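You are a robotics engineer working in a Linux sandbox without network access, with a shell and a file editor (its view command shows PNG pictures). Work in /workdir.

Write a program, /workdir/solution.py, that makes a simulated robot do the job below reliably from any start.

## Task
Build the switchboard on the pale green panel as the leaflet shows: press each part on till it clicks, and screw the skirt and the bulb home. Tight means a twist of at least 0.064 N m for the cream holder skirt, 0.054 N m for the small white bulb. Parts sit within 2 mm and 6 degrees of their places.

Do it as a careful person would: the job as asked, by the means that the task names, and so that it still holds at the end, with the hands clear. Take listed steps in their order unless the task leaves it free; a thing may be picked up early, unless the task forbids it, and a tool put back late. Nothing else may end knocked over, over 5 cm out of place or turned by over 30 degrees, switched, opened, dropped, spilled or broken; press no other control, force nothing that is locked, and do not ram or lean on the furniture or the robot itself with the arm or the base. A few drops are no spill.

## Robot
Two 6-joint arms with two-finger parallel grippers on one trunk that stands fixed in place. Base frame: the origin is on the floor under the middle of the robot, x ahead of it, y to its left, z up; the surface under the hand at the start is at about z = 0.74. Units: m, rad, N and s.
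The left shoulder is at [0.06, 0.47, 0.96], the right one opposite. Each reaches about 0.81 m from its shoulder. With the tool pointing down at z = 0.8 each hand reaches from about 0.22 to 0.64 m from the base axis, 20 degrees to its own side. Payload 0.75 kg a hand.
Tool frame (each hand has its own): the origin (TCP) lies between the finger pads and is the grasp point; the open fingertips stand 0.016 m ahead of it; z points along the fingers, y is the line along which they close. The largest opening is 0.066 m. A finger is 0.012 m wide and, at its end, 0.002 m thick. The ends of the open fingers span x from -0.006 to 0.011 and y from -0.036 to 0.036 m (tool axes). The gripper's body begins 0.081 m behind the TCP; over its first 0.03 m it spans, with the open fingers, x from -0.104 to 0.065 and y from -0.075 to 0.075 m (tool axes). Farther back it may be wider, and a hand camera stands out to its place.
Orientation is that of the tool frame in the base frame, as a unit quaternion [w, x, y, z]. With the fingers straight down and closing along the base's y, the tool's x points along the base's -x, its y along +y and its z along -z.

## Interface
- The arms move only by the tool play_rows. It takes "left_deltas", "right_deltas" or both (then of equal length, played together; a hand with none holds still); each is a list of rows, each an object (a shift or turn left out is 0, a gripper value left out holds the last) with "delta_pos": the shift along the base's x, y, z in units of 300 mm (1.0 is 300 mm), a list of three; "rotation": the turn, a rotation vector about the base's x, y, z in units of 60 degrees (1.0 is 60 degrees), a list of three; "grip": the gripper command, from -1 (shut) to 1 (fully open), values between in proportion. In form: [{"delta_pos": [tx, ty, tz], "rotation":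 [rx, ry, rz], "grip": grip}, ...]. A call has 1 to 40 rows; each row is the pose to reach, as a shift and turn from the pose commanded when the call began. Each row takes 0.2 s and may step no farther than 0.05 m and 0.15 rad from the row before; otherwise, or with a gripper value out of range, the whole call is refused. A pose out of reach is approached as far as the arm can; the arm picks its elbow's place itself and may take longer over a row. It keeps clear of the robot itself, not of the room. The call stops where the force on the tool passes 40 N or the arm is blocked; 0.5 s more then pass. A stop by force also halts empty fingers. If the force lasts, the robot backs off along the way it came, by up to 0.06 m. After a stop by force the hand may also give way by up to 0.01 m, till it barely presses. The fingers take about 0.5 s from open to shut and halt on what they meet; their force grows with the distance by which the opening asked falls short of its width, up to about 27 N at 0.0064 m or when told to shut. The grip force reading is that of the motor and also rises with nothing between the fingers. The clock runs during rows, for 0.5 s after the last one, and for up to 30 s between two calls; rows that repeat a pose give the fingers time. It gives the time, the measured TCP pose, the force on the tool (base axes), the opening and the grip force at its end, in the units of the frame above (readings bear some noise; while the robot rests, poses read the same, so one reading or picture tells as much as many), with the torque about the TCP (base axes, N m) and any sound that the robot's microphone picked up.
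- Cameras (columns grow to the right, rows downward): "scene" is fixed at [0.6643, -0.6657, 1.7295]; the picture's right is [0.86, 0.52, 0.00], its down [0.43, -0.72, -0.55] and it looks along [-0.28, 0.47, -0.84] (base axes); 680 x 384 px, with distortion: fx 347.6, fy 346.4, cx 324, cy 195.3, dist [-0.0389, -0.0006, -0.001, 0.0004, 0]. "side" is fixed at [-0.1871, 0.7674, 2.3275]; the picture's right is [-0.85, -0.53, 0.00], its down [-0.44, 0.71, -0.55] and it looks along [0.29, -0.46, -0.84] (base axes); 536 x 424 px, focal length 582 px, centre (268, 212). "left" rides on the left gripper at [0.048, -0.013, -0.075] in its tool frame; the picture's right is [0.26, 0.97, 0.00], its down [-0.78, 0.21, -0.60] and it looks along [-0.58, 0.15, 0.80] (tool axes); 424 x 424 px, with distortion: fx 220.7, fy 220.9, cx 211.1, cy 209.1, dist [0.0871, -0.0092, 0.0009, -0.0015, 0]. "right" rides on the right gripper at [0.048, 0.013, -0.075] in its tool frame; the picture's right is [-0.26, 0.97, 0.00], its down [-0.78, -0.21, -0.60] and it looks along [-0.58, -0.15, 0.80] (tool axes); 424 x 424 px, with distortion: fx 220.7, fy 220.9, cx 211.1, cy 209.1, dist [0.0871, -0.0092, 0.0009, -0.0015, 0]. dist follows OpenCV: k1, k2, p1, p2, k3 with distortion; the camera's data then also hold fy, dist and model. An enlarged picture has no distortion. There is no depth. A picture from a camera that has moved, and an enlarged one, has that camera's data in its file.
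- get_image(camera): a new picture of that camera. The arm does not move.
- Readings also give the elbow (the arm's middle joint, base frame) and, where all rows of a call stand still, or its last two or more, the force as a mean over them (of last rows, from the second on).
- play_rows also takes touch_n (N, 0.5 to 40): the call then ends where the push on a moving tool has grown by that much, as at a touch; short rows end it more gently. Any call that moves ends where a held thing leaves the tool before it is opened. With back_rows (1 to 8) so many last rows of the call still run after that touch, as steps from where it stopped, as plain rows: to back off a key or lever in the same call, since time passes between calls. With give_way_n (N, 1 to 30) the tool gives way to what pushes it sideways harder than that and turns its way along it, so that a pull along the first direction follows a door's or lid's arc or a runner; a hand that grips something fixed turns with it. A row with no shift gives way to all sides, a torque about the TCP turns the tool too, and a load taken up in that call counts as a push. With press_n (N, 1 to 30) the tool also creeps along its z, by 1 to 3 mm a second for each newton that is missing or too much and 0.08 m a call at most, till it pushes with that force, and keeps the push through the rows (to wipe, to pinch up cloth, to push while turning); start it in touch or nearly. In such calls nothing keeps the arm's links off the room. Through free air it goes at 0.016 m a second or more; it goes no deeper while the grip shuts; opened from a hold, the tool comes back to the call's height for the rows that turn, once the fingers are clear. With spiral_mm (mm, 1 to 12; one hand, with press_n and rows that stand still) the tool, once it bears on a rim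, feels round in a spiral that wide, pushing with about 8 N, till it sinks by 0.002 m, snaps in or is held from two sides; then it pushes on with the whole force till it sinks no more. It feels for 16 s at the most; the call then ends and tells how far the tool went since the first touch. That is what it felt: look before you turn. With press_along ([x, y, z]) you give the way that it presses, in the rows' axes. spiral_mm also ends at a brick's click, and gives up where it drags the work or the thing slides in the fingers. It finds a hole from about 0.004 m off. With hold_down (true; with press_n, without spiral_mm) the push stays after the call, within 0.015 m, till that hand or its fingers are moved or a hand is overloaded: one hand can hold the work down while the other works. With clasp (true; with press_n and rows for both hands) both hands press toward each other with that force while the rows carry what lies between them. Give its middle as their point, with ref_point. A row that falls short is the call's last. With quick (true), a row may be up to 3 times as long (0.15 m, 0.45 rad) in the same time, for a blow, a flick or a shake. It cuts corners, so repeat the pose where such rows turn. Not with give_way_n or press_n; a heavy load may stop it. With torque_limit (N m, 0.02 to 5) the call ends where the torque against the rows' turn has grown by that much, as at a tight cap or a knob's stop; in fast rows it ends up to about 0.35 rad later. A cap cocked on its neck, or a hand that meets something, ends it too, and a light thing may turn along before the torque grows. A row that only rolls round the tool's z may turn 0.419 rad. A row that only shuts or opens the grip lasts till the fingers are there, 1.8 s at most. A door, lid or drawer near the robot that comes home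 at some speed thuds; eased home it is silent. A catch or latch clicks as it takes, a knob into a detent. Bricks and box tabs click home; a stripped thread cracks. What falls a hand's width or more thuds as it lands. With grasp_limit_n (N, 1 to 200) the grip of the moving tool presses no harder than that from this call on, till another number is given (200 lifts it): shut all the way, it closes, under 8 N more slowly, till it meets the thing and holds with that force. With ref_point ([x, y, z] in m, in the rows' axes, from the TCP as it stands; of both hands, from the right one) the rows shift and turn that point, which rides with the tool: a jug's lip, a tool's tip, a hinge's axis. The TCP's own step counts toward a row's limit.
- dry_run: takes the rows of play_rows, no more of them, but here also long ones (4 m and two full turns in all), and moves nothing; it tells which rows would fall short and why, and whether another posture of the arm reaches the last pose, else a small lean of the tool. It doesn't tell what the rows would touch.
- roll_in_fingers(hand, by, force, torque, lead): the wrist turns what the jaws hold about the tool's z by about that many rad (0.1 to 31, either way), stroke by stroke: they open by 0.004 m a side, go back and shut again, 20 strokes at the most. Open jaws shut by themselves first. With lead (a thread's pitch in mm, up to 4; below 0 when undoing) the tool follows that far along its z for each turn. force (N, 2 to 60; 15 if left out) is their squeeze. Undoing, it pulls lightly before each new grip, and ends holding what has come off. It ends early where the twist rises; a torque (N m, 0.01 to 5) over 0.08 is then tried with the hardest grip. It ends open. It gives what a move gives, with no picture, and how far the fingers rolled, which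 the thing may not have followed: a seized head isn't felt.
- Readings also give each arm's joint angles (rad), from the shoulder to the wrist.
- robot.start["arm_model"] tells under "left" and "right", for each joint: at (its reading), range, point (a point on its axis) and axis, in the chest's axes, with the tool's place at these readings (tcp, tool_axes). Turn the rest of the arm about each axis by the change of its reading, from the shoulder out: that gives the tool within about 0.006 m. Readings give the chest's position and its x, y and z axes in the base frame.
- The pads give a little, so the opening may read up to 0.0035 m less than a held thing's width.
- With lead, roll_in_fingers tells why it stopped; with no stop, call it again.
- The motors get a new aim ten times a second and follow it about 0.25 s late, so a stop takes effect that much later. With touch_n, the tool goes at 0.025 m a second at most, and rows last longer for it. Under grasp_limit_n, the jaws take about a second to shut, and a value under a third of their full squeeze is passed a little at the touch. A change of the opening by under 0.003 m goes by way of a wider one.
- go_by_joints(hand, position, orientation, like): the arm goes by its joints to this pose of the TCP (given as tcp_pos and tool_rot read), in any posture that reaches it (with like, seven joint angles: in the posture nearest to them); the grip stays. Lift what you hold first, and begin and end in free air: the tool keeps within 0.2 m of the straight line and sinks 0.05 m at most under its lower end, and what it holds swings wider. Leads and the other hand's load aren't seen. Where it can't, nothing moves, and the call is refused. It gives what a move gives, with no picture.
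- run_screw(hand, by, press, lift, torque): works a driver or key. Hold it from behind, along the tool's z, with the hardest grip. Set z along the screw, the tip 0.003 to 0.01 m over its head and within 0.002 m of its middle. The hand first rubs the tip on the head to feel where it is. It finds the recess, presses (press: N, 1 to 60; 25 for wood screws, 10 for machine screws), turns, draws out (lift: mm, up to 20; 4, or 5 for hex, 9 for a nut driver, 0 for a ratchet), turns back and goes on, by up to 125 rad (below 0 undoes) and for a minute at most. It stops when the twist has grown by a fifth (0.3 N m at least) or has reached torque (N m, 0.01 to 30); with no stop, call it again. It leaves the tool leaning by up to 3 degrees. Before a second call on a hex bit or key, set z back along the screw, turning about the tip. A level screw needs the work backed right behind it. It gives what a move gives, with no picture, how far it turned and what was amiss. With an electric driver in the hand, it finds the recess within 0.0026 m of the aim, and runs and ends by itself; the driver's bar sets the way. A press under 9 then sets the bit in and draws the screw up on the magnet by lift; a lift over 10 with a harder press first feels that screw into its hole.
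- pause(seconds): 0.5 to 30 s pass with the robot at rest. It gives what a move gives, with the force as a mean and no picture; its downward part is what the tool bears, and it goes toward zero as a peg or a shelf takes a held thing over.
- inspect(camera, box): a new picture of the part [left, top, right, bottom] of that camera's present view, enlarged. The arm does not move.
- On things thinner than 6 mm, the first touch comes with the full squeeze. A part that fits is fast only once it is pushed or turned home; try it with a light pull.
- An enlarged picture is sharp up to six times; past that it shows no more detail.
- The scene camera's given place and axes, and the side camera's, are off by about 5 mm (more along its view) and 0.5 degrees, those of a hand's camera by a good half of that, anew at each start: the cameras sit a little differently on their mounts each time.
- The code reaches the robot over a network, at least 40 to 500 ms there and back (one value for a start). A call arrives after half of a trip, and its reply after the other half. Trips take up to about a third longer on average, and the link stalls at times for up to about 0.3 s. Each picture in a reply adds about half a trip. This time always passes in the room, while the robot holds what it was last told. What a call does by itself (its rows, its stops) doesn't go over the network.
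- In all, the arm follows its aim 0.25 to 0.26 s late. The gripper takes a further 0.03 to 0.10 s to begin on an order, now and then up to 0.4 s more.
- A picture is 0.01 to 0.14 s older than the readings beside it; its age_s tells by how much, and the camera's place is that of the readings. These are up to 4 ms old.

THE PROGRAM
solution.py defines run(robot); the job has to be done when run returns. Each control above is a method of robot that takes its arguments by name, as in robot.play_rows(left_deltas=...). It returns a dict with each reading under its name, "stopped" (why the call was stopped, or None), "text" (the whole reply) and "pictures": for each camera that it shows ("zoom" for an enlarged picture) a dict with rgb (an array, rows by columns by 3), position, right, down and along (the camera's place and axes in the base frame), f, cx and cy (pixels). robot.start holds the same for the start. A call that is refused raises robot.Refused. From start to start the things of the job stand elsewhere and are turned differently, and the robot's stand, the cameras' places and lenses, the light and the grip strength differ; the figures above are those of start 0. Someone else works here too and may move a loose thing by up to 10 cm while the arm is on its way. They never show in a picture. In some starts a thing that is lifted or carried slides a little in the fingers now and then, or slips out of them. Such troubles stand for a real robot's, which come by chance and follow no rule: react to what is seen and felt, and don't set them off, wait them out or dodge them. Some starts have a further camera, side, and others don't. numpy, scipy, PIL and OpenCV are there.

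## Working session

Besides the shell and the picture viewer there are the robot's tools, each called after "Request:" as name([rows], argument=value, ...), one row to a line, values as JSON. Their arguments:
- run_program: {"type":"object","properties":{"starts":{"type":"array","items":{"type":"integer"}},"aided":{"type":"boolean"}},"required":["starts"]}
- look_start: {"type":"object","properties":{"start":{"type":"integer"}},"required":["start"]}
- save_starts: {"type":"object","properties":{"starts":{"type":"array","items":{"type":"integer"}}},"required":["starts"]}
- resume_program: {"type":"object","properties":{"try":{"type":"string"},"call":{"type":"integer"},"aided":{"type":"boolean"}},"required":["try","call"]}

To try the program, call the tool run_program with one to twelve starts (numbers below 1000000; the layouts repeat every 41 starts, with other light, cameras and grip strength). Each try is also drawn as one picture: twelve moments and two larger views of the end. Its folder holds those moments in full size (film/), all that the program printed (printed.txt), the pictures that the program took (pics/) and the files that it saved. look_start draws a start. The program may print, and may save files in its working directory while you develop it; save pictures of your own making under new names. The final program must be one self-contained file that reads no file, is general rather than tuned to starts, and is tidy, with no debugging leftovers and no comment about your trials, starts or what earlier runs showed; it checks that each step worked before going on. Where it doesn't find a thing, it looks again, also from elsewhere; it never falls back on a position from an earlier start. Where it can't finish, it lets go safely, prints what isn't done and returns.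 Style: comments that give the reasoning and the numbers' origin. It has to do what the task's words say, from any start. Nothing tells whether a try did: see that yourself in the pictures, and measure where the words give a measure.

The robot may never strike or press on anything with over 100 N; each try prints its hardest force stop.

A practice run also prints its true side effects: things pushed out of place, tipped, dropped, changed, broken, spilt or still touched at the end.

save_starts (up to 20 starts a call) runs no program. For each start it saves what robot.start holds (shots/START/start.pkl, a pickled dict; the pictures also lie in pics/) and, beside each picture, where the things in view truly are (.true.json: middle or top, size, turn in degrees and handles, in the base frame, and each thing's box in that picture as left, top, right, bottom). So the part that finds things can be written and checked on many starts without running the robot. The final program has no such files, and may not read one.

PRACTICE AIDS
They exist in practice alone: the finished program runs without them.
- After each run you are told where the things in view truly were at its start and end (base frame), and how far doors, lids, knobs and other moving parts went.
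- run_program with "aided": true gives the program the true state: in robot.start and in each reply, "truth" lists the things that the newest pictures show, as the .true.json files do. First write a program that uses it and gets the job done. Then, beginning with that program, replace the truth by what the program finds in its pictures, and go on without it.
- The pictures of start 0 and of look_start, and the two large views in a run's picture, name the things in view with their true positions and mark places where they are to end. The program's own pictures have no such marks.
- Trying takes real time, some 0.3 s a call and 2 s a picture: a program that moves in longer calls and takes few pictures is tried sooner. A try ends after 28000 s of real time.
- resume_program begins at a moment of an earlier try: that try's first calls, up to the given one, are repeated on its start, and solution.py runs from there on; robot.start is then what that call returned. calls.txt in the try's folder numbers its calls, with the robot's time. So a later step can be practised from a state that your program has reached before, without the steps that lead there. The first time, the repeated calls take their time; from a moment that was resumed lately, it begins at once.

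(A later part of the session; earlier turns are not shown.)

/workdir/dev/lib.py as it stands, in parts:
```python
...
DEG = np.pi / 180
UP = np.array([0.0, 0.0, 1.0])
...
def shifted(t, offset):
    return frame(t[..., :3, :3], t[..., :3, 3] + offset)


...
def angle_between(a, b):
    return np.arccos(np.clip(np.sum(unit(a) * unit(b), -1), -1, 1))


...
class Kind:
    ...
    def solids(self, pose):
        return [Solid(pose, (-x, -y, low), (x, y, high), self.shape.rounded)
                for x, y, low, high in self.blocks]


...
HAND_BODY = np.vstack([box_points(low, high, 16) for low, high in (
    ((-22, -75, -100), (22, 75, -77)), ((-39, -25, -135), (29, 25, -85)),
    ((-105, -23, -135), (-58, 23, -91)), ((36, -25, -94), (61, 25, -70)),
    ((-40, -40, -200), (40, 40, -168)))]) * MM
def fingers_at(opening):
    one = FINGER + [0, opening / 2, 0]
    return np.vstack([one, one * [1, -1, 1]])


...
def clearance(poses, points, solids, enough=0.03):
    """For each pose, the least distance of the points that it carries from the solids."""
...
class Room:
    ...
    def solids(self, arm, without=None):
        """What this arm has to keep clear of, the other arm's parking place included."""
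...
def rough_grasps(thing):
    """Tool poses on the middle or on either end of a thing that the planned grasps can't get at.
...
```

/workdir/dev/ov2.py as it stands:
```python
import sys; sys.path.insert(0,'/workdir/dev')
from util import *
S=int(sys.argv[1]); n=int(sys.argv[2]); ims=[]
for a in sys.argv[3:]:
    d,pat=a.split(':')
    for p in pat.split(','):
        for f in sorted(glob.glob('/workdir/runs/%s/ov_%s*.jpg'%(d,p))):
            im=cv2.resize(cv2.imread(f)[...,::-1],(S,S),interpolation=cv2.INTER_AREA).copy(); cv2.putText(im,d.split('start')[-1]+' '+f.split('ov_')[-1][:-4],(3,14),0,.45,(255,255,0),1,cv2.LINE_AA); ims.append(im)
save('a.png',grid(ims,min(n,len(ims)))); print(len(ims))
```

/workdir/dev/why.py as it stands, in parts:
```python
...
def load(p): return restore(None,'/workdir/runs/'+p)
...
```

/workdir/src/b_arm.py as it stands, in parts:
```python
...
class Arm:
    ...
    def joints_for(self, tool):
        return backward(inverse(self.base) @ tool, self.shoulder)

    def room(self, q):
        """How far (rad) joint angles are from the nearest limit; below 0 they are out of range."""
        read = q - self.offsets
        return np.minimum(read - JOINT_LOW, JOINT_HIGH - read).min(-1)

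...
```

```bash
cd /workdir && cat src/e_room.py dev/why.py; cat src/d_table.py
```

```text
# ---------------------------------------------------------------------------------------------
# Clearances
# ---------------------------------------------------------------------------------------------

def box_points(low, high, spacing):
    """Points on the faces of a box."""
    axes = [np.linspace(a, b, int(np.ceil((b - a) / spacing)) + 1) for a, b in zip(low, high)]
    points = np.stack(np.meshgrid(*axes, indexing="ij"), -1).reshape(-1, 3)
    return points[((points == low) | (points == high)).any(1)]


def finger_points():
    points = []
    for z in (16, 13, 10, 7, 4, 0, -4, -8, -13, -18, -24, -30, -37, -45, -53, -64):
        left, right, inner, outer = finger_section(z)
        for x in np.linspace(left, right, 3 if z > -10 else 5):
            points += [(x, inner, z), (x, outer, z)]
    return np.array(points) * MM


FINGER = finger_points()
# Rail, motor, the camera housings on either side, and the wrist (tool frame, mm).
HAND_BODY = np.vstack([box_points(low, high, 16) for low, high in (
    ((-22, -75, -100), (22, 75, -77)), ((-39, -25, -135), (29, 25, -85)),
    ((-105, -23, -135), (-58, 23, -91)), ((36, -25, -94), (61, 25, -70)),
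    ((-40, -40, -200), (40, 40, -168)))]) * MM


def fingers_at(opening):
    one = FINGER + [0, opening / 2, 0]
    return np.vstack([one, one * [1, -1, 1]])


def hand_at(opening):
    return np.vstack([fingers_at(opening), HAND_BODY])


def clearance(poses, points, solids, enough=0.03):
    """For each pose, the least distance of the points that it carries from the solids."""
    poses = np.asarray(poses).reshape(-1, 4, 4)
    least = np.full(len(poses), float(enough))
    if not len(poses):
        return least
    # Points are taken in small bunches, and only bunches near a solid are looked at closely.
    _, bunch = np.unique(np.floor(points / 0.045), axis=0, return_inverse=True)
    members = [points[bunch.ravel() == k] for k in range(bunch.max() + 1)]
    middles = np.array([m.mean(0) for m in members])
    radii = np.array([np.linalg.norm(m - c, axis=1).max() for m, c in zip(members, middles)])
    placed = carry(poses, middles)
    for solid in solids:
        near = solid.distance(placed) - radii < least[:, None]
        for k in np.flatnonzero(near.any(0)):
            which = np.flatnonzero(near[:, k])
            closest = solid.distance(carry(poses[which], members[k])).min(1)
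            least[which] = np.minimum(least[which], closest)
    return least


def aimed_poses(arm, target, distances, rng, count=2500, widest=55 * DEG):
    """Joint angles from which the hand's camera sees the target just beyond the fingertips.

    Also gives the tool poses and the lines of sight.
    """
    azimuth, slant = rng.uniform(-np.pi, np.pi, count), widest * rng.uniform(0, 1, count)
    sight_turn = spin(2, azimuth) @ spin(1, -slant) @ spin(2, rng.uniform(-np.pi, np.pi, count))
    # This line of sight, 12 degrees from the fingers' own direction, is free of them.
    rotation = sight_turn @ DOWNWARD @ spin(1, 12 * DEG)
    sight = -sight_turn[..., 2]
    eye = target - sight * rng.uniform(*distances, (count, 1))
    tools = frame(rotation, eye - rotation @ arm.mount[:3, 3])
    q = arm.joints_for(tools)
    good = (arm.room(q) > 0.02) & (np.abs(q[:, 3]) < 1.4)
    return q[good], tools[good], sight[good]


# What stands fixed round the panel: corners in its frame (mm), from pictures laid on that frame.
FIXTURES = {"table": ((-900, -1200, -200), (900, 1200, -23)),
            "board": ((-95, -524, -40), (195, 316, -14)),
            "corner blocks": ((-72, -243, -30), (131, 36, -1)),
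            "panel": ((-62, -233, -30), (121, 26, 0)),
            "rims": ((-55, -223, 0), (111, 15, 4.2)),
            "nest 1": ((16, 141, -20), (69, 167, -8)),
            "nest 2": ((16, 208, -20), (69, 234, -8)),
            "cup": ((123, -409, -20), (161, -371, 4.5))}
TABLE_CORNERS = np.array([(-172, -700), (420, 495)]) * MM
# The robot's stand and the arms' feet, grown by the room that the robot itself keeps from them.
STAND = [Solid(np.eye(4), (-0.4, -0.8, 0), (0.19, 0.8, 0.835)),
         Solid(np.eye(4), (-0.09, 0.32, 0), (0.21, 0.62, 0.86), True),
         Solid(np.eye(4), (-0.09, -0.62, 0), (0.21, -0.32, 0.86), True)]
# The leaflet is an A3 sheet that leans back by 30 degrees behind the board, turned a little.
LEAFLET = Shape(sweep(["white", (0, 0, 0), (0.6, 210, 0), (0.6, 210, 297), (0, 0, 297)]))
# What it hides, with 3 mm to spare and with the prop behind it.
LEAFLET_BLOCK = loft([[(back, 214, z), (-3, 214, z), (-3, -214, z), (back, -214, z)]
                      for back, z in ((0, -4), (150, 85), (2, 301))]).reshape(-1, 4, 3)


def leaflet_pose(panel, yaw=0.0, aside=0.0):
    return panel @ frame(spin(2, yaw) @ spin(1, 30 * DEG), (0.247, aside - 0.1, -0.019))


class Thing:
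    """A part that has been seen."""

    def __init__(self, name, kind, pose, quality=1.0):
        self.name, self.kind, self.pose, self.quality = name, kind, pose, quality
        self.examined = self.seated = self.clicked = self.tight = False

    @property
    def middle(self):
        return carry(self.pose, self.kind.shape.middle[None])[0]

    @property
    def corners(self):
        return carry(self.pose, self.kind.shape.corners)


class Room:
    """All that is known to stand on the table."""

    def __init__(self, panel):
        self.panel, self.things = panel, []
        # Until it has been measured, the leaflet may be this much nearer or farther to a side.
        self.leaflet, self.leaflet_doubt = leaflet_pose(panel), np.array([25, 45, 0]) * MM
        # Until the parts have been found, the room up to the top of a standing bulb is taboo.
        self.unseen = [Solid(np.eye(4), (0, -1, 0), (1, 1, BOARD_Z + 85 * MM))]

    def fixtures(self):
        return {name: Solid(self.panel, np.array(low) * MM, np.array(high) * MM, name == "cup")
                for name, (low, high) in FIXTURES.items()}

    def loose(self):
        return [thing for thing in self.things if not thing.seated]

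    def is_covered(self, thing):
        """Whether another part sits on this one."""
        offsets = [(other.pose - thing.pose)[:3, 3] for other in self.things if other.seated]
        return any(np.hypot(x, y) < 5 * MM < z for x, y, z in offsets)

    def move_panel(self, motion, point, share=1.0):
        """Shift the panel and what sits on it, on the level, by a share of a motion seen at a point."""
        rotation = spin(2, share * turn_vector(motion[:3, :3])[2])
        shift = share * (carry(motion, point[None])[0] - point) * [1, 1, 0]
        level = frame(rotation, point + shift - rotation @ point)
        for thing in self.things:
            if thing.seated:
                thing.pose = level @ thing.pose
        self.panel = level @ self.panel

    def solids(self, arm, without=None):
        """What this arm has to keep clear of, the other arm's parking place included."""
        ys = sorted(-arm.side * np.array([0.4, 0.8]))
        return (list(self.fixtures().values()) + STAND + self.unseen
                + [Solid(np.eye(4), (-0.1, ys[0], 0.93), (0.44, ys[1], 1.5)),
                   Solid(self.leaflet, (-0.001, -0.212, -0.01) - self.leaflet_doubt,
                         (0.1, 0.212, 0.3) + self.leaflet_doubt)]
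                + [s for t in self.things if t is not without for s in t.kind.solids(t.pose)])

    def floor(self, points):
        """The height of what bears a part above each of the points."""
        local = (points - self.panel[:3, 3]) @ self.panel[:3, :3] / MM
        heights = np.full(points.shape[:-1], -np.inf)
        for name, (low, high) in FIXTURES.items():
            over = ((local[..., :2] > low[:2]) & (local[..., :2] < high[:2])).all(-1)
            if name in ("table", "board", "panel"):
                heights = np.where(over, np.maximum(heights, high[2]), heights)
        return self.panel[2, 3] + heights * MM

    def screens(self, without=None):
        """The faces of the leaflet and of the seated parts, which hide what is behind them."""
        return np.vstack([carry_faces(self.leaflet, LEAFLET_BLOCK)]
                         + [carry_faces(t.pose, t.kind.shape.faces) for t in self.things
                            if t.seated and t is not without])
import sys,os,re; sys.path.insert(0,'/workdir/dev'); os.chdir('/tmp')
import glob
for _f in sorted(glob.glob('/workdir/src/*.py')): exec(compile(open(_f).read(),_f,'exec'))
exec(open('/workdir/dev/harness.py').read())
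def log(*a): print(*a)
def load(p): return restore(None,'/workdir/runs/'+p)
def loadview(p):
    d,poses=pickle.load(open(glob.glob('/workdir/runs/'+p)[0],'rb')); v=View.__new__(View); v.__dict__.update(d); return v,poses
# ---------------------------------------------------------------------------------------------
# The parts
# ---------------------------------------------------------------------------------------------

def screw(x, y, z, radius):
    return sweep(["brass", (radius, z + 0.3), (0, z + 0.5)], (x, y))


def plate(colour, x, y, z, *half):
    return sweep([colour, (*half, z + 0.1), (*np.zeros(len(half)), z + 0.11)], (x, y))


class Kind:
    """A sort of part.

    `folds` tells how many turns about z leave it the same, `bands` (half length, half width,
    from z, to z; the best first) where the fingers hold it, `blocks` what takes up room, and
    `tilts` the angles by which it may lie tipped over sideways. All lengths in mm.
    """

    def __init__(self, sweeps, folds, bands, blocks, tilts=(90,)):
        self.shape = Shape(*sweeps)
        self.shape.sample_faces()
        self.colour = sweeps[0][1][1]
        self.turns = frame(spin(2, np.arange(folds) * 2 * np.pi / folds))
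        self.bands, self.blocks = np.atleast_2d(bands) * MM, np.array(blocks) * MM
        self.rests = [np.eye(3)] + [spin(0, tilt * DEG) for tilt in tilts]

    def solids(self, pose):
        return [Solid(pose, (-x, -y, low), (x, y, high), self.shape.rounded)
                for x, y, low, high in self.blocks]


def fuse_base(colour):
    return Kind([sweep([colour, (0, 0, 0), (24.9, 11.4, 0), (26.9, 13.4, 2), (26.9, 13.4, 19),
                        (22.9, 9.3, 19), (20.9, 7.3, 17), (20.9, 7.3, 8), (0, 0, 8)]),
                 screw(24.9, 0, 19, 1.8), screw(-24.9, 0, 19, 1.8)],
                2, (26.9, 13.4, 2, 19), [(26.9, 13.4, 0, 19)], (90, 180))


def fuse_carrier(colour):
    return Kind([sweep([colour, (0, 0, 0), (18.6, 5, 0), (20.6, 7, 2), (20.6, 7, 11), (21.9, 11.4, 11.01),
                        (21.9, 11.4, 24), (19.9, 9.4, 26), (0, 0, 26)])],
                2, (21.9, 11.4, 11, 24), [(20.6, 7, 0, 11), (21.9, 11.4, 11, 26)], (90, 64, 180))


def part_kinds():
    """The parts' shapes, as fitted to close pictures of them. x runs along the long side."""
    sides = (1, -1)
    return {
        "breaker": Kind(
            [sweep(["black", (0, 0, 0), (27.8, 13.8, 0), (29.8, 15.8, 2), (29.8, 15.8, 25.4),
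                    (28.3, 14.3, 26.8), (12.9, 12.9, 26.8), (12.9, 12.9, 33), (10.9, 10.9, 35),
                    (3.7, 7.9, 35), "red", (3.7, 7.9, 41.4), (2.7, 6.7, 43), (0, 0, 43)]),
             *(screw(22 * a, 7 * b, 26.8, 2.6) for a in sides for b in sides)],
            2, (29.8, 15.8, 2, 25), [(29.8, 15.8, 0, 27), (13, 13, 27, 43)]),
        "white base": fuse_base("white"), "brown base": fuse_base("brown"),
        "white carrier": fuse_carrier("white"), "brown carrier": fuse_carrier("brown"),
        "switch": Kind(
            [sweep(["cream", (0, 0, 0), (20.2, 10.1, 0), (21.8, 11.9, 1.8), (21.8, 11.9, 17.3),
                    (20.2, 10.1, 19), (12.8, 6.9, 19), "blue", (12.8, 6.9, 22), (10.9, 4.9, 24), (0, 0, 24)])],
            2, (21.8, 11.9, 2, 17), [(21.8, 11.9, 0, 19), (13, 7, 19, 24)]),
        "bush": Kind(
            [sweep(["black", (3.5, 8.5), (3.5, 0), (5.55, 0), (6.88, 1.5), (6.88, 16), (5.9, 17), (3.5, 17),
                    (3.5, 8.5)])],
            24, (6.8, 6.8, 2, 16), [(7, 7, 0, 17)], (90, 180)),
        "regulator": Kind(
            [sweep(["grey", (0, 0, 0), (20.8, 20.8, 0), (22.8, 22.8, 2), (22.8, 22.8, 22.2),
                    (21.6, 21.6, 23.6), (0, 0, 23.6)]),
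             sweep(["steel", (3, 23.6), (3, 32), (1, 34), (0, 34)])],
            4, (22.8, 22.8, 2, 22), [(22.8, 22.8, 0, 24), (3, 3, 24, 34)]),
        "lamp body": Kind(
            [sweep(["black", (0, 0), (7, 0), (8.8, 1.8), (8.8, 17), (5.6, 17),
                    "steel", (5.6, 23), (3.8, 25), (0, 25)])],
            24, (8.9, 8.9, 2, 16.5), [(8.9, 8.9, 0, 17), (5.6, 5.6, 17, 25)]),
        "knob": Kind(
            [sweep(["black", (0, 10), (3.2, 10), (3.2, 2), (5.2, 0), (12.3, 0), (12.3, 13.7), (10.5, 16.2),
                    (7.5, 16.2), "steel", (0, 16.2)])],
            24, (12.3, 12.3, 0, 14), [(12.3, 12.3, 0, 16)], (90, 180)),
        "lens": Kind(
            [sweep(["red", (0, 8), (5.8, 8), (5.8, 2), (7.8, 0), (8.85, 0), (8.85, 12.7), (8.2, 14.4),
                    (6.5, 15.8), (3.5, 16.7), (0, 17)])],
            24, (9, 9, 0, 13), [(9, 9, 0, 17)], (90, 120, 180)),
        "holder": Kind(
            [sweep(["white", (0, 0), (25, 0), (27, 2), (27, 14), (13.8, 14), "brass", (15.7, 16), (15.7, 38.2),
                    (15.4, 38.2), (13.6, 36.1), (13.6, 16), "black", (4, 16), "brass", (0, 16)])],
            24, [(15.7, 15.7, 18, 36), (27, 27, 5, 14)],
            [(27, 27, 0, 14), (15.7, 15.7, 14, 38.2)], (113, 180)),
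        "outlet base": Kind(
            [sweep(["black", (0, 0, 0), (19.9, 19.9, 0), (21.8, 21.8, 1.9), (21.8, 21.8, 13),
                    (17.8, 17.8, 13), (17.8, 17.8, 18), (15.8, 15.8, 20), (0, 0, 20)]),
             *(plate("brass", 0, 9 * s, 20, 5, 3) for s in sides),
             *(screw(11 * s, 0, 20, 2.5) for s in sides)],
            2, (21.8, 21.8, 2, 13), [(21.8, 21.8, 0, 13), (17.8, 17.8, 13, 20)], (90, 180)),
        "skirt": Kind(
            [sweep(["cream", (18.5, 0), (22.8, 0), (20.9, 24.1), (20, 25), (16.5, 25), (16.5, 2), (18.5, 0)])],
            24, (22, 22, 5, 20), [(22.4, 22.4, 0, 25)], (94, 180)),
        "cover": Kind(
            [sweep(["white", (0, 0, 7), (18, 18, 7), (18, 18, 2), (20, 20, 0), (21.9, 21.9, 0),
                    (21.9, 21.9, 10.4), (20.4, 20.4, 12), (0, 0, 12)]),
             *(plate("black", 0, 6.4 * s, 12, 4, 1) for s in sides),
             *(plate("black", 0, 9.4 * s, 12, 2.6) for s in sides)],
            2, (21.9, 21.9, 0, 10.5), [(21.9, 21.9, 0, 12)], (90, 180)),
        "bulb": Kind(
            [sweep(["steel", (0, 0), (10, 0), (12.8, 2.1), (12.8, 20.6), "white", (14.7, 27.3), (20.1, 41.3),
                    (22.1, 47.9), (22.4, 54.9), (20.2, 62.1), (15.4, 68.5), (8.6, 72.8), (0, 74.6)])],
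            24, (22.5, 22.5, 46, 54.5), [(13, 13, 0, 26), (18, 18, 26, 36), (22.5, 22.5, 36, 64),
                                         (18, 18, 64, 74.6)], (79,)),
    }
```

```bash
cd /workdir && ls runs/026_start25 | head -60; grep -n -i "bulb\|EARLY\|TROUBLE" runs/026_start25/log.txt | head -50; python3 dev/ov2.py 420 3 026_start25:002,009,016
```

```text
calls.txt
film
film.png
log.txt
ov_001_survey.jpg
ov_002_see.jpg
ov_003_see.jpg
ov_004_see.jpg
ov_005_see.jpg
ov_006_lying.jpg
ov_007_held.jpg
ov_008_held.jpg
ov_009_see.jpg
ov_010_see.jpg
ov_011_see.jpg
ov_012_see.jpg
ov_013_lying.jpg
ov_014_held.jpg
ov_015_held.jpg
ov_016_see.jpg
ov_017_see.jpg
ov_018_see.jpg
ov_019_see.jpg
ov_020_lying.jpg
ov_021_held.jpg
ov_022_held.jpg
ov_023_see.jpg
ov_024_see.jpg
ov_025_see.jpg
ov_026_see.jpg
ov_027_see.jpg
ov_028_see.jpg
ov_029_see.jpg
ov_030_see.jpg
ov_031_lying.jpg
ov_032_held.jpg
ov_033_held.jpg
ov_034_panel.jpg
ov_035_held.jpg
ov_036_panel.jpg
ov_037_held.jpg
ov_038_held.jpg
ov_039_panel.jpg
ov_040_held.jpg
ov_041_panel.jpg
ov_042_panel.jpg
ov_043_seated.jpg
ov_044_see.jpg
ov_045_see.jpg
ov_046_lying.jpg
ov_047_held.jpg
ov_048_held.jpg
ov_049_panel.jpg
ov_050_held.jpg
ov_051_panel.jpg
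ov_052_panel.jpg
ov_053_seated.jpg
ov_054_see.jpg
ov_055_see.jpg
ov_056_lying.jpg
3:    001_survey regulator 0 q0.55 (596 -288); holder 0 q0.62 (365 -236); outlet base 0 q0.54 (583 -214); white base 0 q0.65 (609 135); skirt 0 q0.55 (473 -212); cover 0 q0.50 (403 -320); bulb 65 q0.57 (648 18); breaker 0 q0.61 (581 317); white carrier 0 q0.72 (643 307); switch 12 q0.69 (301 112); brown base 0 q0.68 (502 511); switch 0 q0.66 (377 509); brown carrier 90 q0.71 (288 338); switch 0 q0.61 (394 232); knob 27 q0.51 (622 -128); lens 0 q0.81 (465 250); lamp body 0 q0.54 (540 398); bush 0 q0.66 (560 -14); bush 0 q0.55 (282 206)
4:EARLY [647.61  17.72 767.1 ]
5:    002_see bulb 66 q0.55 (647 19)
7:  TROUBLE Stuck no grasp takes the bulb clear_spot>pick_up>taking>taking
18:    009_see bulb 65 q0.65 (647 20)
20:  TROUBLE Stuck no grasp takes the bulb clear_spot>pick_up>taking>taking
31:    016_see bulb 65 q0.50 (647 17)
33:  TROUBLE Stuck no grasp takes the bulb clear_spot>pick_up>taking>taking
44:    023_see bulb 65 q0.46 (647 19)
46:  TROUBLE Stuck no grasp takes the bulb clear_spot>pick_up>taking>taking
47:    025_see bulb 65 q0.54 (647 20)
49:  TROUBLE Stuck no grasp takes the bulb clear_spot>pick_up>taking>taking
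50:    027_see bulb 66 q0.47 (647 19)
52:  TROUBLE Stuck no grasp takes the bulb clear_spot>pick_up>taking>taking
77:  TROUBLE Trouble the bush does not go into its seat fetch>press_on
199:===== 18 ('bulb', 'holder')
200:    092_see bulb 66 q0.57 (647 20)
202:  TROUBLE Stuck no grasp takes the bulb fetch>pick_up>taking>taking
203:    094_see bulb 66 q0.60 (647 20)
205:  TROUBLE Stuck no grasp takes the bulb fetch>pick_up>taking>taking
206:    096_see bulb 66 q0.60 (647 20)
208:  TROUBLE Stuck no grasp takes the bulb fetch>pick_up>taking>taking
209:    098_see bulb 65 q0.55 (647 20)
211:  TROUBLE Stuck no grasp takes the bulb fetch>pick_up>taking>taking
212:    100_see bulb 66 q0.59 (647 20)
214:  TROUBLE Stuck no grasp takes the bulb fetch>pick_up>taking>taking
215:    102_see bulb 66 q0.53 (647 20)
217:  TROUBLE Stuck no grasp takes the bulb fetch>pick_up>taking>taking
218:STEP FAILED no grasp takes the bulb
3
```

View /workdir/view/a.png

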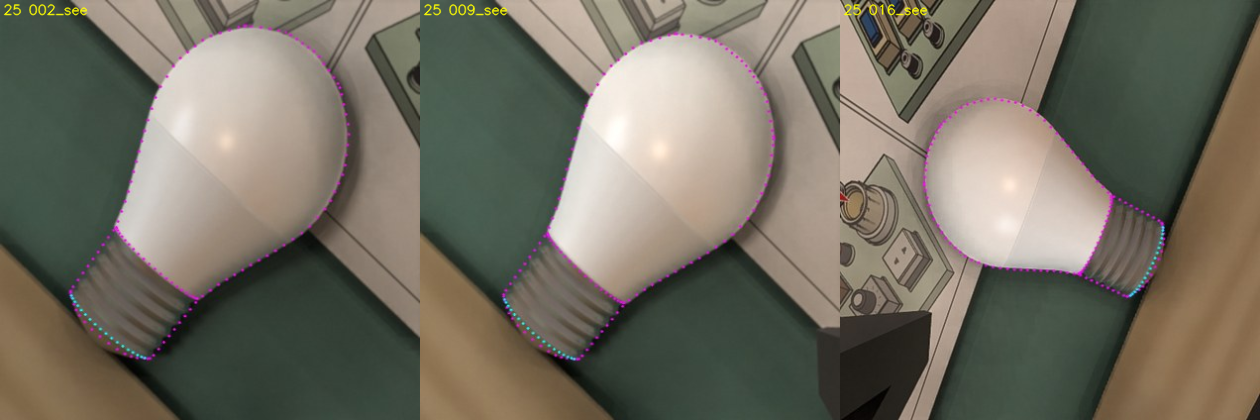

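```bash
cd /workdir && cat dev/harness.py | head -120; cat src/b_arm.py
```

```text
import pickle,time,os,sys,traceback,io
np.set_printoptions(precision=2,suppress=True,linewidth=200)
LOG=open('log.txt','w'); ST=dict(n=0,calls=0,t=0,t0=time.time())
def log(*a): print(*a,file=LOG,flush=True)
def draw(shape,pose,v,im,screens=None):
    ids,m=shape.outline(carry(inverse(pose),v.eye[None])[0]); p=carry(pose,shape.edge_points[ids]); k=~hidden(p,v.eye,v.screens if screens is None else screens)
    for a,w in zip(v.project(p[k])[0],m[k]): cv2.circle(im,tuple(np.round(a.clip(-999,999)*16).astype(int)),12,(255,0,255) if w>.5 else (0,255,255),-1,cv2.LINE_AA,4)
def show(tag,view,items,*words,screens=None):
    ST['n']+=1; im=view.rgb.copy(); name='%03d_%s'%(ST['n'],tag)
    for s,p in items: draw(s,p,view,im,screens)
    cv2.imwrite('ov_'+name+'.jpg',im[...,::-1],[1,88]); log('   ',name,*words)
    pickle.dump(({k:x for k,x in view.__dict__.items() if k not in('tensor','odds')},[p for _,p in items]),open('v_'+name+'.pkl','wb'))
def show_found(job,views,found):
    words=['%s %.0f q%.2f (%.0f %.0f)'%(f.name,angle_between(f.pose[:3,2],UP)/DEG,f.quality,*f.middle[:2]*1e3) for f in found]
    for k,v in enumerate(views): show('see' if len(views)<3 else 'survey',v,[(f.kind.shape,f.pose) for f in found if v.contains(v.project(f.middle)[0],-30)],*(['; '.join(words)] if k==0 else [])) if k==0 or len(views)<3 else pickle.dump(({k:x for k,x in v.__dict__.items() if k not in('tensor','odds')},[]),open('v_%03d_survey%02d.pkl'%(ST['n'],k),'wb'))
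def change(a,b,shape): return '%s %s'%((carry(b,shape.middle[None])-carry(a,shape.middle[None]))[0]*1e3,turn_vector(b[:3,:3]@a[:3,:3].T)/DEG)
def extra(reply):
    return [l[:150] for l in reply['text'].split('\n') if not l.startswith(('left_','right_','chest','time','stops so far')) and 'joints allow' not in l]
def state(arm,grasp,seat,tag):
    d=inverse(seat)@arm.pose@inverse(grasp); log('    ',tag,(seat[:3,:3]@d[:3,3])*1e3,turn_vector(d[:3,:3])/DEG,arm.force,'%.1f'%(arm.width*1e3),extra(arm.reply))
def where():
    tb=sys.exc_info()[2]; fr=traceback.extract_tb(tb) if tb else traceback.extract_stack()
    return '>'.join(f.name for f in fr if f.filename.endswith('solution.py') and f.name not in('run','persist','<lambda>','do_step','f','where','play','follow','advance'))
class Counted:
    def __init__(s,r): s.r=r; s.start=r.start; s.Refused=r.Refused
    def __getattr__(s,n):
        def f(**k):
            if time.time()-ST['t0']>globals().get('CAP',3300): raise SystemError('dev time cap')
            out=getattr(s.r,n)(**k); ST['calls']+=1; ST['t']=out.get('time',ST['t'])
            if out.get('stopped') or 'heard' in out['text']: log('  !! call',ST['calls'],where(),extra(out))
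            return out
        return f
def dump(job,tag):
    for a in job.arms: a.reply={k:x for k,x in a.reply.items() if k!='pictures'}
    b=io.BytesIO(); dd={k:x for k,x in job.__dict__.items() if k not in('kinds','planner','part','hold')}
    def pack(o):
        if isinstance(o,Counted): return ('robot',)
        if isinstance(o,Kind): return ('kind',next(n for n,k in job.kinds.items() if k is o))
        if isinstance(o,(Room,Thing,Solid)): return ('obj',type(o).__name__,{k:pack(x) for k,x in o.__dict__.items()})
        if isinstance(o,Arm): return ('arm',o.name)
        if isinstance(o,Step): return ('step',STEPS.index(o))
        if isinstance(o,list): return ('list',[pack(x) for x in o])
        return ('raw',o)
    pickle.dump((ST['calls'],{a.name:{k:pack(x) for k,x in a.__dict__.items()} for a in job.arms},{k:pack(x) for k,x in dd.items()}),open('state_%s.pkl'%tag,'wb'))
    log('== state',tag,'call',ST['calls'],'t %.0f real %.0f'%(ST['t'],time.time()-ST['t0']))
def restore(robot,path):
    ST['calls'],arms,dd=pickle.load(open(path,'rb')); job=Job.__new__(Job); job.kinds=part_kinds(); A={n:Arm.__new__(Arm) for n in arms}
    def un(p):
        if p[0]=='robot': return robot
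        if p[0]=='kind': return job.kinds[p[1]]
        if p[0]=='step': return STEPS[p[1]]
        if p[0]=='arm': return A[p[1]]
        if p[0]=='list': return [un(x) for x in p[1]]
        if p[0]=='obj': c=globals()[p[1]]; o=c.__new__(c); o.__dict__.update({k:un(x) for k,x in p[2].items()}); return o
        return p[1]
    for n,d in arms.items(): A[n].__dict__.update({k:un(x) for k,x in d.items()})
    job.__dict__.update({k:un(x) for k,x in dd.items()})
    if 'wanted' in dd: job.steps=STEPS[19-len(job.__dict__.pop('wanted')):]; job.doubts={}
    return job
TRACE=open('trace.txt','w')
def trace(a):
    print(ST['calls'],a.side,int(sys._getframe(2).f_code.co_name=='press'),*np.round(np.r_[a.aim,a.read,a.force,a.torque,a.width,a.squeeze],5),file=TRACE,flush=True)
# ---------------------------------------------------------------------------------------------
# The arms
# ---------------------------------------------------------------------------------------------

# Link lengths from robot.start["arm_model"]. The left arm is the right one with joints 1, 4 and
# 6 counted the other way round, so one set of formulas serves both.
UPPER_ARM, ELBOW_BEND = np.hypot(0.06, 0.3), np.arctan2(0.06, 0.3)
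FOREARM, HAND = 0.3, 0.1998
# The joints' ranges, less room for calibration offsets and lag. The elbow and the wrist pitch
# also keep off their straight positions, where friction alone reads as 40 N.
JOINT_LOW = np.array([-2.9, -1.7, 0.74, -2.9, 0.25, -2.9])
JOINT_HIGH = np.array([2.9, 1.21, 2.9, 2.9, 2.1, 2.9])
# Friction and the arm's weight leave each joint off its aim: by the first row after it has moved
# forward, by the second after it has moved back. Small steps to and fro show these figures,
# which only start the running estimate in Arm.
LAG = np.array([[-0.14, 0.37, 0.2, -0.11, -0.08, -0.08], [0.14, 2.8, 0.7, 0.11, 0.2, 0.08]]) * DEG
# The arm trembles as it moves, so in steps smaller than these a joint lags less than that.
TREMBLE = np.array([0.05, 0.02, 0.15, 0.15, 0.18, 0.12]) * DEG
# The servos' stiffness in N m a radian, from the force readings against the joints' deflection.
# At the panel this makes the hand press with about 0.6 N for each millimetre that it aims lower.
STIFFNESS = np.array([100, 200, 240, 45, 45, 10])
SINKING = np.array([0, 1, 0, 0, 0, 0])
DOWNWARD = np.diag([-1.0, 1.0, -1.0])
FULL_OPENING = 0.066


def forward(q, shoulder):
    """Tool pose(s) at joint angles q."""
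    q = np.moveaxis(np.asarray(q, float), -1, 0)
    upper, fore = q[1] + ELBOW_BEND, q[1] + q[2]
    out = UPPER_ARM * np.sin(upper) + FOREARM * np.sin(fore)
    wrist = np.stack([out * np.cos(q[0]), out * np.sin(q[0]),
                      UPPER_ARM * np.cos(upper) + FOREARM * np.cos(fore)], -1)
    rotation = spin(2, q[0]) @ spin(1, fore) @ spin(2, q[3]) @ spin(1, q[4]) @ spin(2, q[5])
    return frame(rotation, shoulder + wrist + HAND * rotation[..., 2])


def backward(tool, shoulder):
    """Joint angles (elbow up, wrist pitched down) for tool pose(s); too far gives a straight arm."""
    x, y, z = np.moveaxis(tool[..., :3, 3] - HAND * tool[..., :3, 2] - shoulder, -1, 0)
    cosine = (x * x + y * y + z * z - UPPER_ARM ** 2 - FOREARM ** 2) / (2 * UPPER_ARM * FOREARM)
    elbow = np.arccos(np.clip(cosine, -1, 1))
    upper = (np.arctan2(np.hypot(x, y), z)
             - np.arctan2(FOREARM * np.sin(elbow), UPPER_ARM + FOREARM * np.cos(elbow)))
    waist = np.arctan2(y, x)
    m = np.swapaxes(spin(2, waist) @ spin(1, upper + elbow), -1, -2) @ tool[..., :3, :3]
    return np.stack([waist, upper - ELBOW_BEND, elbow + ELBOW_BEND,
                     np.arctan2(m[..., 1, 2], m[..., 0, 2]),
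                     np.arccos(np.clip(m[..., 2, 2], -1, 1)),
                     np.arctan2(m[..., 2, 1], -m[..., 2, 0])], -1)


def grip_for(opening):
    return float(np.clip(2 * opening / FULL_OPENING - 1, -1, 1))


class Trouble(Exception):
    """A step has gone wrong in a way that another try may put right."""


class Missing(Trouble):
    """A part is not in the seat that it was put in."""

    def __init__(self, thing):
        super().__init__(f"the {thing.name} is not in its seat as it should be")
        self.thing = thing


class Stuck(Trouble):
    """No hand can get at a loose part."""

    def __init__(self, thing):
        super().__init__(f"no grasp takes the {thing.name}")
        self.thing = thing


class Arm:
    """One arm, addressed in true joint angles: the readings plus the calibrated offsets."""

    def __init__(self, robot, name):
        self.robot, self.name = robot, name
        self.side = 1 if name == "left" else -1
        start = robot.start
        self.shoulder = np.array(start["arm_model"][name]["point"][1]) + start["chest position"]
        self.lens, self.snaps, self.pops = start["pictures"][name], 0, 0
        self.note(start)
        self.given_mount = inverse(self.read_pose) @ camera_pose(self.lens)
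        self.mount = self.given_mount
        self.offsets = np.zeros(6)
        self.base = np.eye(4)
        self.aim, self.aim_known = self.read.copy(), False
        self.grip = 1.0
        self.lag = LAG.copy()

    def note(self, reply):
        """Take over the readings of a reply."""
        def value(key):
            return np.array(reply[f"{self.name}_{key}"], float)

        rotation = Rotation.from_quat(np.roll(value("tool_rot"), -1)).as_matrix()
        self.read_pose = frame(rotation, value("tcp_pos"))
        self.read = backward(self.read_pose, self.shoulder)
        self.force, self.torque = value("ft_force"), value("wrist_torque")
        self.width, self.squeeze = float(value("width")), float(value("finger_force"))
        self.reply = reply
        self.listen(reply)

    def listen(self, reply):
        """A catch snaps as it takes, and pops as it lets go."""
        heard = " ".join(line for line in reply["text"].splitlines() if line.startswith("heard"))
        self.snaps += heard.count("snap")
        self.pops += heard.count("pop")

    # ----- kinematics

    @property
    def q(self):
        return self.read + self.offsets

    @property
    def pose(self):
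        return self.pose_at(self.q)

    def pose_at(self, q):
        return self.base @ forward(q, self.shoulder)

    def joints_for(self, tool):
        return backward(inverse(self.base) @ tool, self.shoulder)

    def room(self, q):
        """How far (rad) joint angles are from the nearest limit; below 0 they are out of range."""
        read = q - self.offsets
        return np.minimum(read - JOINT_LOW, JOINT_HIGH - read).min(-1)

    def jacobian(self, q):
        here, moved = self.pose_at(q), self.pose_at(q + 1e-6 * np.eye(6))
        return np.hstack([moved[:, :3, 3] - here[:3, 3],
                          turn_vector(moved[:, :3, :3] @ here[:3, :3].T)]).T / 1e-6

    # ----- moving

    def play(self, aims, grips=None, **options):
        """Send the joint aims as rows, splitting steps that are too long for one row."""
        grips = [self.grip] * len(aims) if grips is None else grips
        steps, last = [], self.aim
        for aim, grip in zip(aims, grips):
            distance, angle = gap(forward(last, self.shoulder), forward(aim, self.shoulder))
            count = int(max(distance / 0.046, angle / 0.138)) + 1
            steps += [(last + (aim - last) * (k + 1) / count, grip) for k in range(count)]
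            last = aim
        for first in range(0, len(steps), 40):
            origin, rows = forward(self.aim, self.shoulder), []
            for aim, grip in steps[first:first + 40]:
                tool = forward(aim, self.shoulder)
                rotation = turn_vector(tool[:3, :3] @ origin[:3, :3].T)
                rows.append({"delta_pos": ((tool[:3, 3] - origin[:3, 3]) / 0.3).tolist(),
                             "rotation": (rotation / (60 * DEG)).tolist(), "grip": float(grip)})
            self.note(self.robot.play_rows(**{f"{self.name}_deltas": rows}, **options))
            self.aim, self.grip = aim, grip
            trace(self)  #DEV
            if self.reply["stopped"] or "out of reach" in self.reply["text"]:
                # The robot has dropped the rest of the rows; it now aims about where it is.
                self.aim, self.aim_known = self.read - self.lag.mean(0), False
                return self.reply["stopped"] or "out of reach"
        return None

    def lag_after(self, ways):
        """The lag of joints that have moved forward (1), back (-1) or not at all (0)."""
        return (self.lag[0] * (1 + ways) + self.lag[1] * (1 - ways)) / 2

    def aims_for(self, path, ways=0):
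        """Aims that lead each joint by its lag, and the way each joint moves last."""
        aims, last = [], self.q
        for q in path:
            ways, last = np.clip(ways + (q - last) / TREMBLE, -1, 1), q
            aims.append(q - self.offsets - self.lag_after(ways))
        return aims, ways

    def follow(self, path, rest=1, opening=None, free=True):
        """Go along true joint angles, then stand still for `rest` rows.

        A move through free air also tells how the joints lag in this posture.
        """
        aims, ways = self.aims_for(path)
        aims += [aims[-1]] * rest
        stopped = self.play(aims, None if opening is None else [grip_for(opening)] * len(aims))
        if stopped:
            raise Trouble(stopped)
        if free and rest and self.aim_known:
            # About half of each surprise is mere tremble. The shoulder's band is so wide that
            # a move shows only the edge it has run along.
            shares = np.full((2, 6), 0.35)
            shares[:, 1] = 0.5 * (ways[1] == np.array([1, -1]))
            self.lag += shares * np.clip(self.read - self.aim - self.lag_after(ways), -0.8 * DEG, 0.8 * DEG)

    def joint_line(self, start, goal):
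        """Joint angles from start to goal, a row apart."""
        fine = start + np.linspace(0, 1, 9)[:, None] * (goal - start)
        tools = self.pose_at(fine)
        distance, angle = np.max([gap(a, b) for a, b in zip(tools, tools[1:])], 0) * 8
        count = int(max(distance / 0.038, angle / 0.115, np.abs(goal - start).max() / 0.2)) + 1
        return [start + (goal - start) * (k + 1) / count for k in range(count)]

    def straight_line(self, start, goal, step=0.02):
        """Joint angles along a straight way of the tool."""
        distance, angle = gap(start, goal)
        count = int(max(distance / step, angle / 0.1)) + 1
        return list(self.joints_for(np.array([blend(start, goal, (k + 1) / count)
                                              for k in range(count)])))

    def move(self, goal, step=0.02, free=True):
        self.follow(self.straight_line(self.pose, goal, step), free=free)

    def open_to(self, opening, **options):
        """Move the fingers alone; 0 shuts them on what is between them."""
        self.play([self.aim] * 2, [grip_for(opening)] * 2, **options)

    def grip_gently(self, force):
        """Under 8 N the fingers close slowly, so they meet a seated part without jolting it."""
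        self.open_to(0, grasp_limit_n=6)
        self.open_to(0, grasp_limit_n=force)

    def give(self, q):
        """The servos are springs: this much more aim pushes straight down with one newton."""
        return self.jacobian(q)[:3].T @ -UP / STIFFNESS

    def relax(self, push=0):
        """Aim about where the arm is, so that it won't spring when it lets go.

        A push of a few newtons, which friction holds, keeps it from tugging at a catch.
        """
        aim = self.read - self.lag.mean(0) + push * self.give(self.q)
        # Near 40 N the robot may have backed off unasked, and rows would count from there.
        if np.linalg.norm(self.force) > 37:
            self.jump(aim)
        else:
            self.play([aim])

    def raised(self, q, height):
        """Joint angles with the tool higher. The shoulder alone does it, which always works."""
        out = np.linalg.norm((self.pose_at(q)[:3, 3] - self.shoulder)[:2])
        return q - np.eye(6)[1] * height / max(out, 0.25)

    def astray(self, goal, point=np.zeros(3)):
        """Where a point of the tool is, counted from where it is at the goal."""
        return carry(self.pose - goal, point[None])[0]

    def steer(self, goal, point=np.zeros(3), free=True):
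        """A step of a few millimetres, in which the point's place on the level matters most."""
        pose, jacobian = self.pose, self.jacobian(self.q)
        jacobian[:3] += np.cross(jacobian[3:].T, pose[:3, :3] @ point).T
        error = np.r_[-self.astray(goal, point), turn_vector(goal[:3, :3] @ pose[:3, :3].T)]
        allowed = np.array([0.15 * MM, 0.15 * MM, 0.5 * MM, 0.5 * DEG, 0.5 * DEG, 0.3 * DEG])
        # The elbow is the least exact joint, so it is spared. The shoulder overshoots when it
        # turns back, so it is held still unless the tool is much too low.
        for shoulder in (1.5, 1e-4):
            effort = np.diag(1 / (np.array([1.5, shoulder, 0.5, 1.5, 1.5, 1.5]) * DEG))
            step = np.linalg.lstsq(np.vstack([jacobian / allowed[:, None], effort]),
                                   np.r_[error / allowed, np.zeros(6)], rcond=None)[0]
            if not -0.3 * DEG < step[1] < 0.03 * DEG:
                break
        self.follow([self.q + step], free=free)

    def settle(self, goal, point=np.zeros(3), within=0.7 * MM, tries=4):
        """Work off what friction left of the way, to `within` on the level and 1.5 mm in height."""
        for _ in range(tries):
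            left = self.astray(goal, point)
            if np.linalg.norm(left[:2]) < within and -3 * MM < left[2] < 1.5 * MM and gap(self.pose, goal)[1] < 1.2 * DEG:
                break
            self.steer(goal, point)
        return np.linalg.norm(self.astray(goal, point))

    def jump(self, aim):
        """Go by the robot's own joint move, after which the aim is known exactly."""
        tool = forward(aim, self.shoulder)
        like = np.insert(aim * [-self.side, 1, 1, -self.side, 1, -self.side], 2, 0)
        orientation = np.roll(Rotation.from_matrix(tool[:3, :3]).as_quat(), 1)
        self.note(self.robot.go_by_joints(hand=self.name, position=tool[:3, 3].tolist(),
                                          orientation=orientation.tolist(), like=like.tolist()))
        self.aim, self.aim_known = aim, True

    def regain_aim(self):
        """Rows count from the robot's aim, so any doubt about it would spoil all later moves."""
        if not self.aim_known:
            with contextlib.suppress(self.robot.Refused):
                self.jump(self.aim)

    # ----- looking

    def look(self, points=None, margin=1.15):
        """An enlarged picture round the given points (the whole view without them)."""
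        size = self.lens["rgb"].shape[0]
        middle, half = np.full(2, size / 2), size / 2
        if points is not None:
            c = carry(inverse(self.pose @ self.mount), points)
            flat = np.clip(c[:, :2] / np.maximum(c[:, 2:], 1e-3), -1.2, 1.2)
            r2 = (flat ** 2).sum(1, keepdims=True)
            k1, k2 = self.lens["dist"][:2]
            pixels = (flat * (1 + k1 * r2 + k2 * r2 ** 2) * self.lens["f"]
                      + [self.lens["cx"], self.lens["cy"]]).clip(0, size)
            # Enlarging more than six times adds no detail.
            half = np.clip(np.ptp(pixels, axis=0).max() / 2 * margin, size / 12, size / 2)
            middle = np.clip((pixels.min(0) + pixels.max(0)) / 2, half, size - half)
        box = np.clip(np.round(np.r_[middle - half, middle + half]), 0, size).astype(int)
        reply = self.robot.inspect(camera=self.name, box=box.tolist())
        picture = reply["pictures"]["zoom"]
        self.listen(reply)
        read = backward(camera_pose(picture) @ inverse(self.given_mount), self.shoulder)
        view = View(picture, self.pose_at(read + self.offsets) @ self.mount)
        view.read, view.tool, view.width = read, self.pose_at(read + self.offsets), self.width
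        view.screens, view.doubt = carry_faces(view.tool, finger_faces(self.width)), 1.0 * MM
        return view
```

```bash
cd /workdir && cat > /tmp/w25.py <<'E'
exec(open('/workdir/dev/why.py').read())
job=load('026_start25/state_08.pkl')
t=[t for t in job.room.things if t.name=='bulb'][0]
print(t.pose, job.room.panel[:3,3], job.room.leaflet, job.room.leaflet_doubt)
tools,widths,openings,extra=rough_grasps(t)
print(len(tools), np.unique(widths))
for arm in job.arms:
    q=arm.joints_for(tools); room=arm.room(q)
    lean=angle_between(tools[:,:3,2],-UP)/DEG
    ok=(room>0.02)
    print(arm.name,'reach',ok.sum(),'lean min',lean[ok].min() if ok.any() else None)
    ok2=ok&(tools[:,2,2]<-0.47)&(np.abs(tools[:,2,1])<.64)
    room2=arm.room(arm.joints_for(shifted(tools,0.03*UP)))+0.02
    print(ok2.sum(), (ok2&(room2>.02)).sum())
    ids=np.flatnonzero(ok2&(room2>.02))
    sol=job.room.solids(arm)
    for i in ids[::max(1,len(ids)//25)]:
        b=[clearance(tools[i],HAND_BODY,[s],0.05)[0] for s in sol]; f=[clearance(tools[i],fingers_at(openings[i]),[s],0.05)[0] for s in sol]
        print(i,'lean %.0f w %.0f op %.0f extra %.1f'%(lean[i],widths[i]*1e3,openings[i]*1e3,extra[i]),q[i],'body %.1f (%d) fingers %.1f (%d)'%(min(b)*1e3,np.argmin(b),min(f)*1e3,np.argmin(f)))
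    print(len(sol))
E
python3 /tmp/w25.py
```

```text
[[ 0.   -0.41  0.91  0.61]
 [ 1.    0.02  0.    0.02]
 [-0.02  0.91  0.41  0.75]
 [ 0.    0.    0.    1.  ]] [0.42 0.13 0.76] [[ 0.87  0.01  0.49  0.67]
 [-0.01  1.   -0.01  0.02]
 [-0.49  0.    0.87  0.74]
 [ 0.    0.    0.    1.  ]] [0. 0. 0.]
10192 [0.03 0.04 0.04 0.07]
right reach 0 lean min None
0 0
45
left reach 57 lean min 45.00000000000001
57 57
3 lean 58 w 42 op 66 extra 33.0 [-0.6   1.19  0.83 -0.98  0.23  1.09] body 14.0 (2) fingers 0.5 (43)
2555 lean 52 w 26 op 65 extra 9.0 [-0.63  1.14  0.93 -0.76  0.23  0.87] body 1.0 (2) fingers -3.9 (43)
2557 lean 50 w 26 op 65 extra 9.0 [-0.63  1.15  0.89 -0.55  0.29  0.66] body 4.7 (3) fingers -3.8 (43)
2559 lean 48 w 26 op 65 extra 9.0 [-0.64  1.16  0.83 -0.42  0.36  0.53] body 9.0 (3) fingers -3.7 (43)
2561 lean 45 w 26 op 65 extra 9.0 [-0.64  1.18  0.77 -0.32  0.44  0.43] body 13.3 (3) fingers -3.8 (43)
2656 lean 48 w 26 op 55 extra 7.2 [-0.67  1.15  0.85 -0.05  0.31  0.06] body 5.3 (4) fingers -0.3 (43)
2658 lean 45 w 26 op 55 extra 7.2 [-0.67  1.17  0.79 -0.04  0.4   0.05] body 8.0 (4) fingers -0.4 (43)
2752 lean 50 w 26 op 49 extra 6.4 [-0.71  1.15  0.89  0.48  0.27 -0.56] body -0.5 (4) fingers 0.4 (42)
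2754 lean 48 w 26 op 49 extra 6.4 [-0.71  1.16  0.84  0.35  0.34 -0.44] body 1.5 (4) fingers 0.4 (42)
2756 lean 45 w 26 op 49 extra 6.4 [-0.71  1.18  0.77  0.27  0.42 -0.36] body 5.9 (4) fingers 0.4 (42)
2842 lean 60 w 26 op 44 extra 5.5 [-0.76  1.16  0.98  1.63  0.3  -1.81] body -14.0 (2) fingers -0.1 (42)
2844 lean 58 w 26 op 44 extra 5.5 [-0.76  1.16  0.96  1.38  0.3  -1.57] body -11.7 (3) fingers -0.0 (42)
2846 lean 55 w 26 op 44 extra 5.5 [-0.76  1.16  0.92  1.14  0.31 -1.32] body -7.3 (3) fingers 0.0 (42)
2848 lean 52 w 26 op 44 extra 5.5 [-0.75  1.16  0.88  0.92  0.34 -1.1 ] body -3.0 (3) fingers 0.1 (42)
2850 lean 50 w 26 op 44 extra 5.5 [-0.75  1.17  0.84  0.74  0.38 -0.92] body -1.4 (4) fingers 0.2 (42)
2852 lean 48 w 26 op 44 extra 5.5 [-0.75  1.19  0.78  0.6   0.44 -0.78] body 1.5 (4) fingers 0.3 (42)
3906 lean 45 w 26 op 65 extra 8.0 [-0.64  1.17  0.8  -0.35  0.42 -2.68] body -9.8 (3) fingers -2.3 (43)
3908 lean 48 w 26 op 65 extra 8.0 [-0.63  1.16  0.86 -0.45  0.34 -2.58] body -13.8 (3) fingers -2.4 (43)
3910 lean 50 w 26 op 65 extra 8.0 [-0.63  1.15  0.91 -0.6   0.27 -2.43] body -13.2 (3) fingers -2.4 (43)
4102 lean 45 w 26 op 49 extra 6.4 [-0.71  1.17  0.81  0.29  0.4   2.77] body -9.8 (3) fingers 0.6 (42)
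4104 lean 48 w 26 op 49 extra 6.4 [-0.71  1.15  0.87  0.38  0.32  2.68] body -13.8 (3) fingers 0.5 (42)
4106 lean 50 w 26 op 49 extra 6.4 [-0.71  1.14  0.92  0.51  0.25  2.54] body -13.2 (3) fingers 0.4 (42)
4202 lean 48 w 26 op 44 extra 5.5 [-0.75  1.18  0.81  0.63  0.43  2.33] body -13.8 (3) fingers 0.3 (42)
4204 lean 50 w 26 op 44 extra 5.5 [-0.75  1.17  0.86  0.78  0.37  2.18] body -13.2 (3) fingers 0.2 (42)
4206 lean 52 w 26 op 44 extra 5.5 [-0.76  1.16  0.91  0.97  0.33  1.99] body -13.4 (3) fingers 0.1 (42)
4208 lean 55 w 26 op 44 extra 5.5 [-0.76  1.16  0.94  1.19  0.3   1.76] body -14.2 (3) fingers 0.0 (42)
4210 lean 58 w 26 op 44 extra 5.5 [-0.76  1.16  0.97  1.44  0.29  1.52] body -18.7 (0) fingers -0.0 (42)
4212 lean 60 w 26 op 44 extra 5.5 [-0.76  1.16  1.    1.67  0.3   1.28] body -25.0 (0) fingers -0.1 (42)
9985 lean 52 w 74 op 66 extra 46.7 [-0.66  1.19  0.79  0.03  0.26 -2.63] body -0.3 (2) fingers -5.8 (41)
45
```

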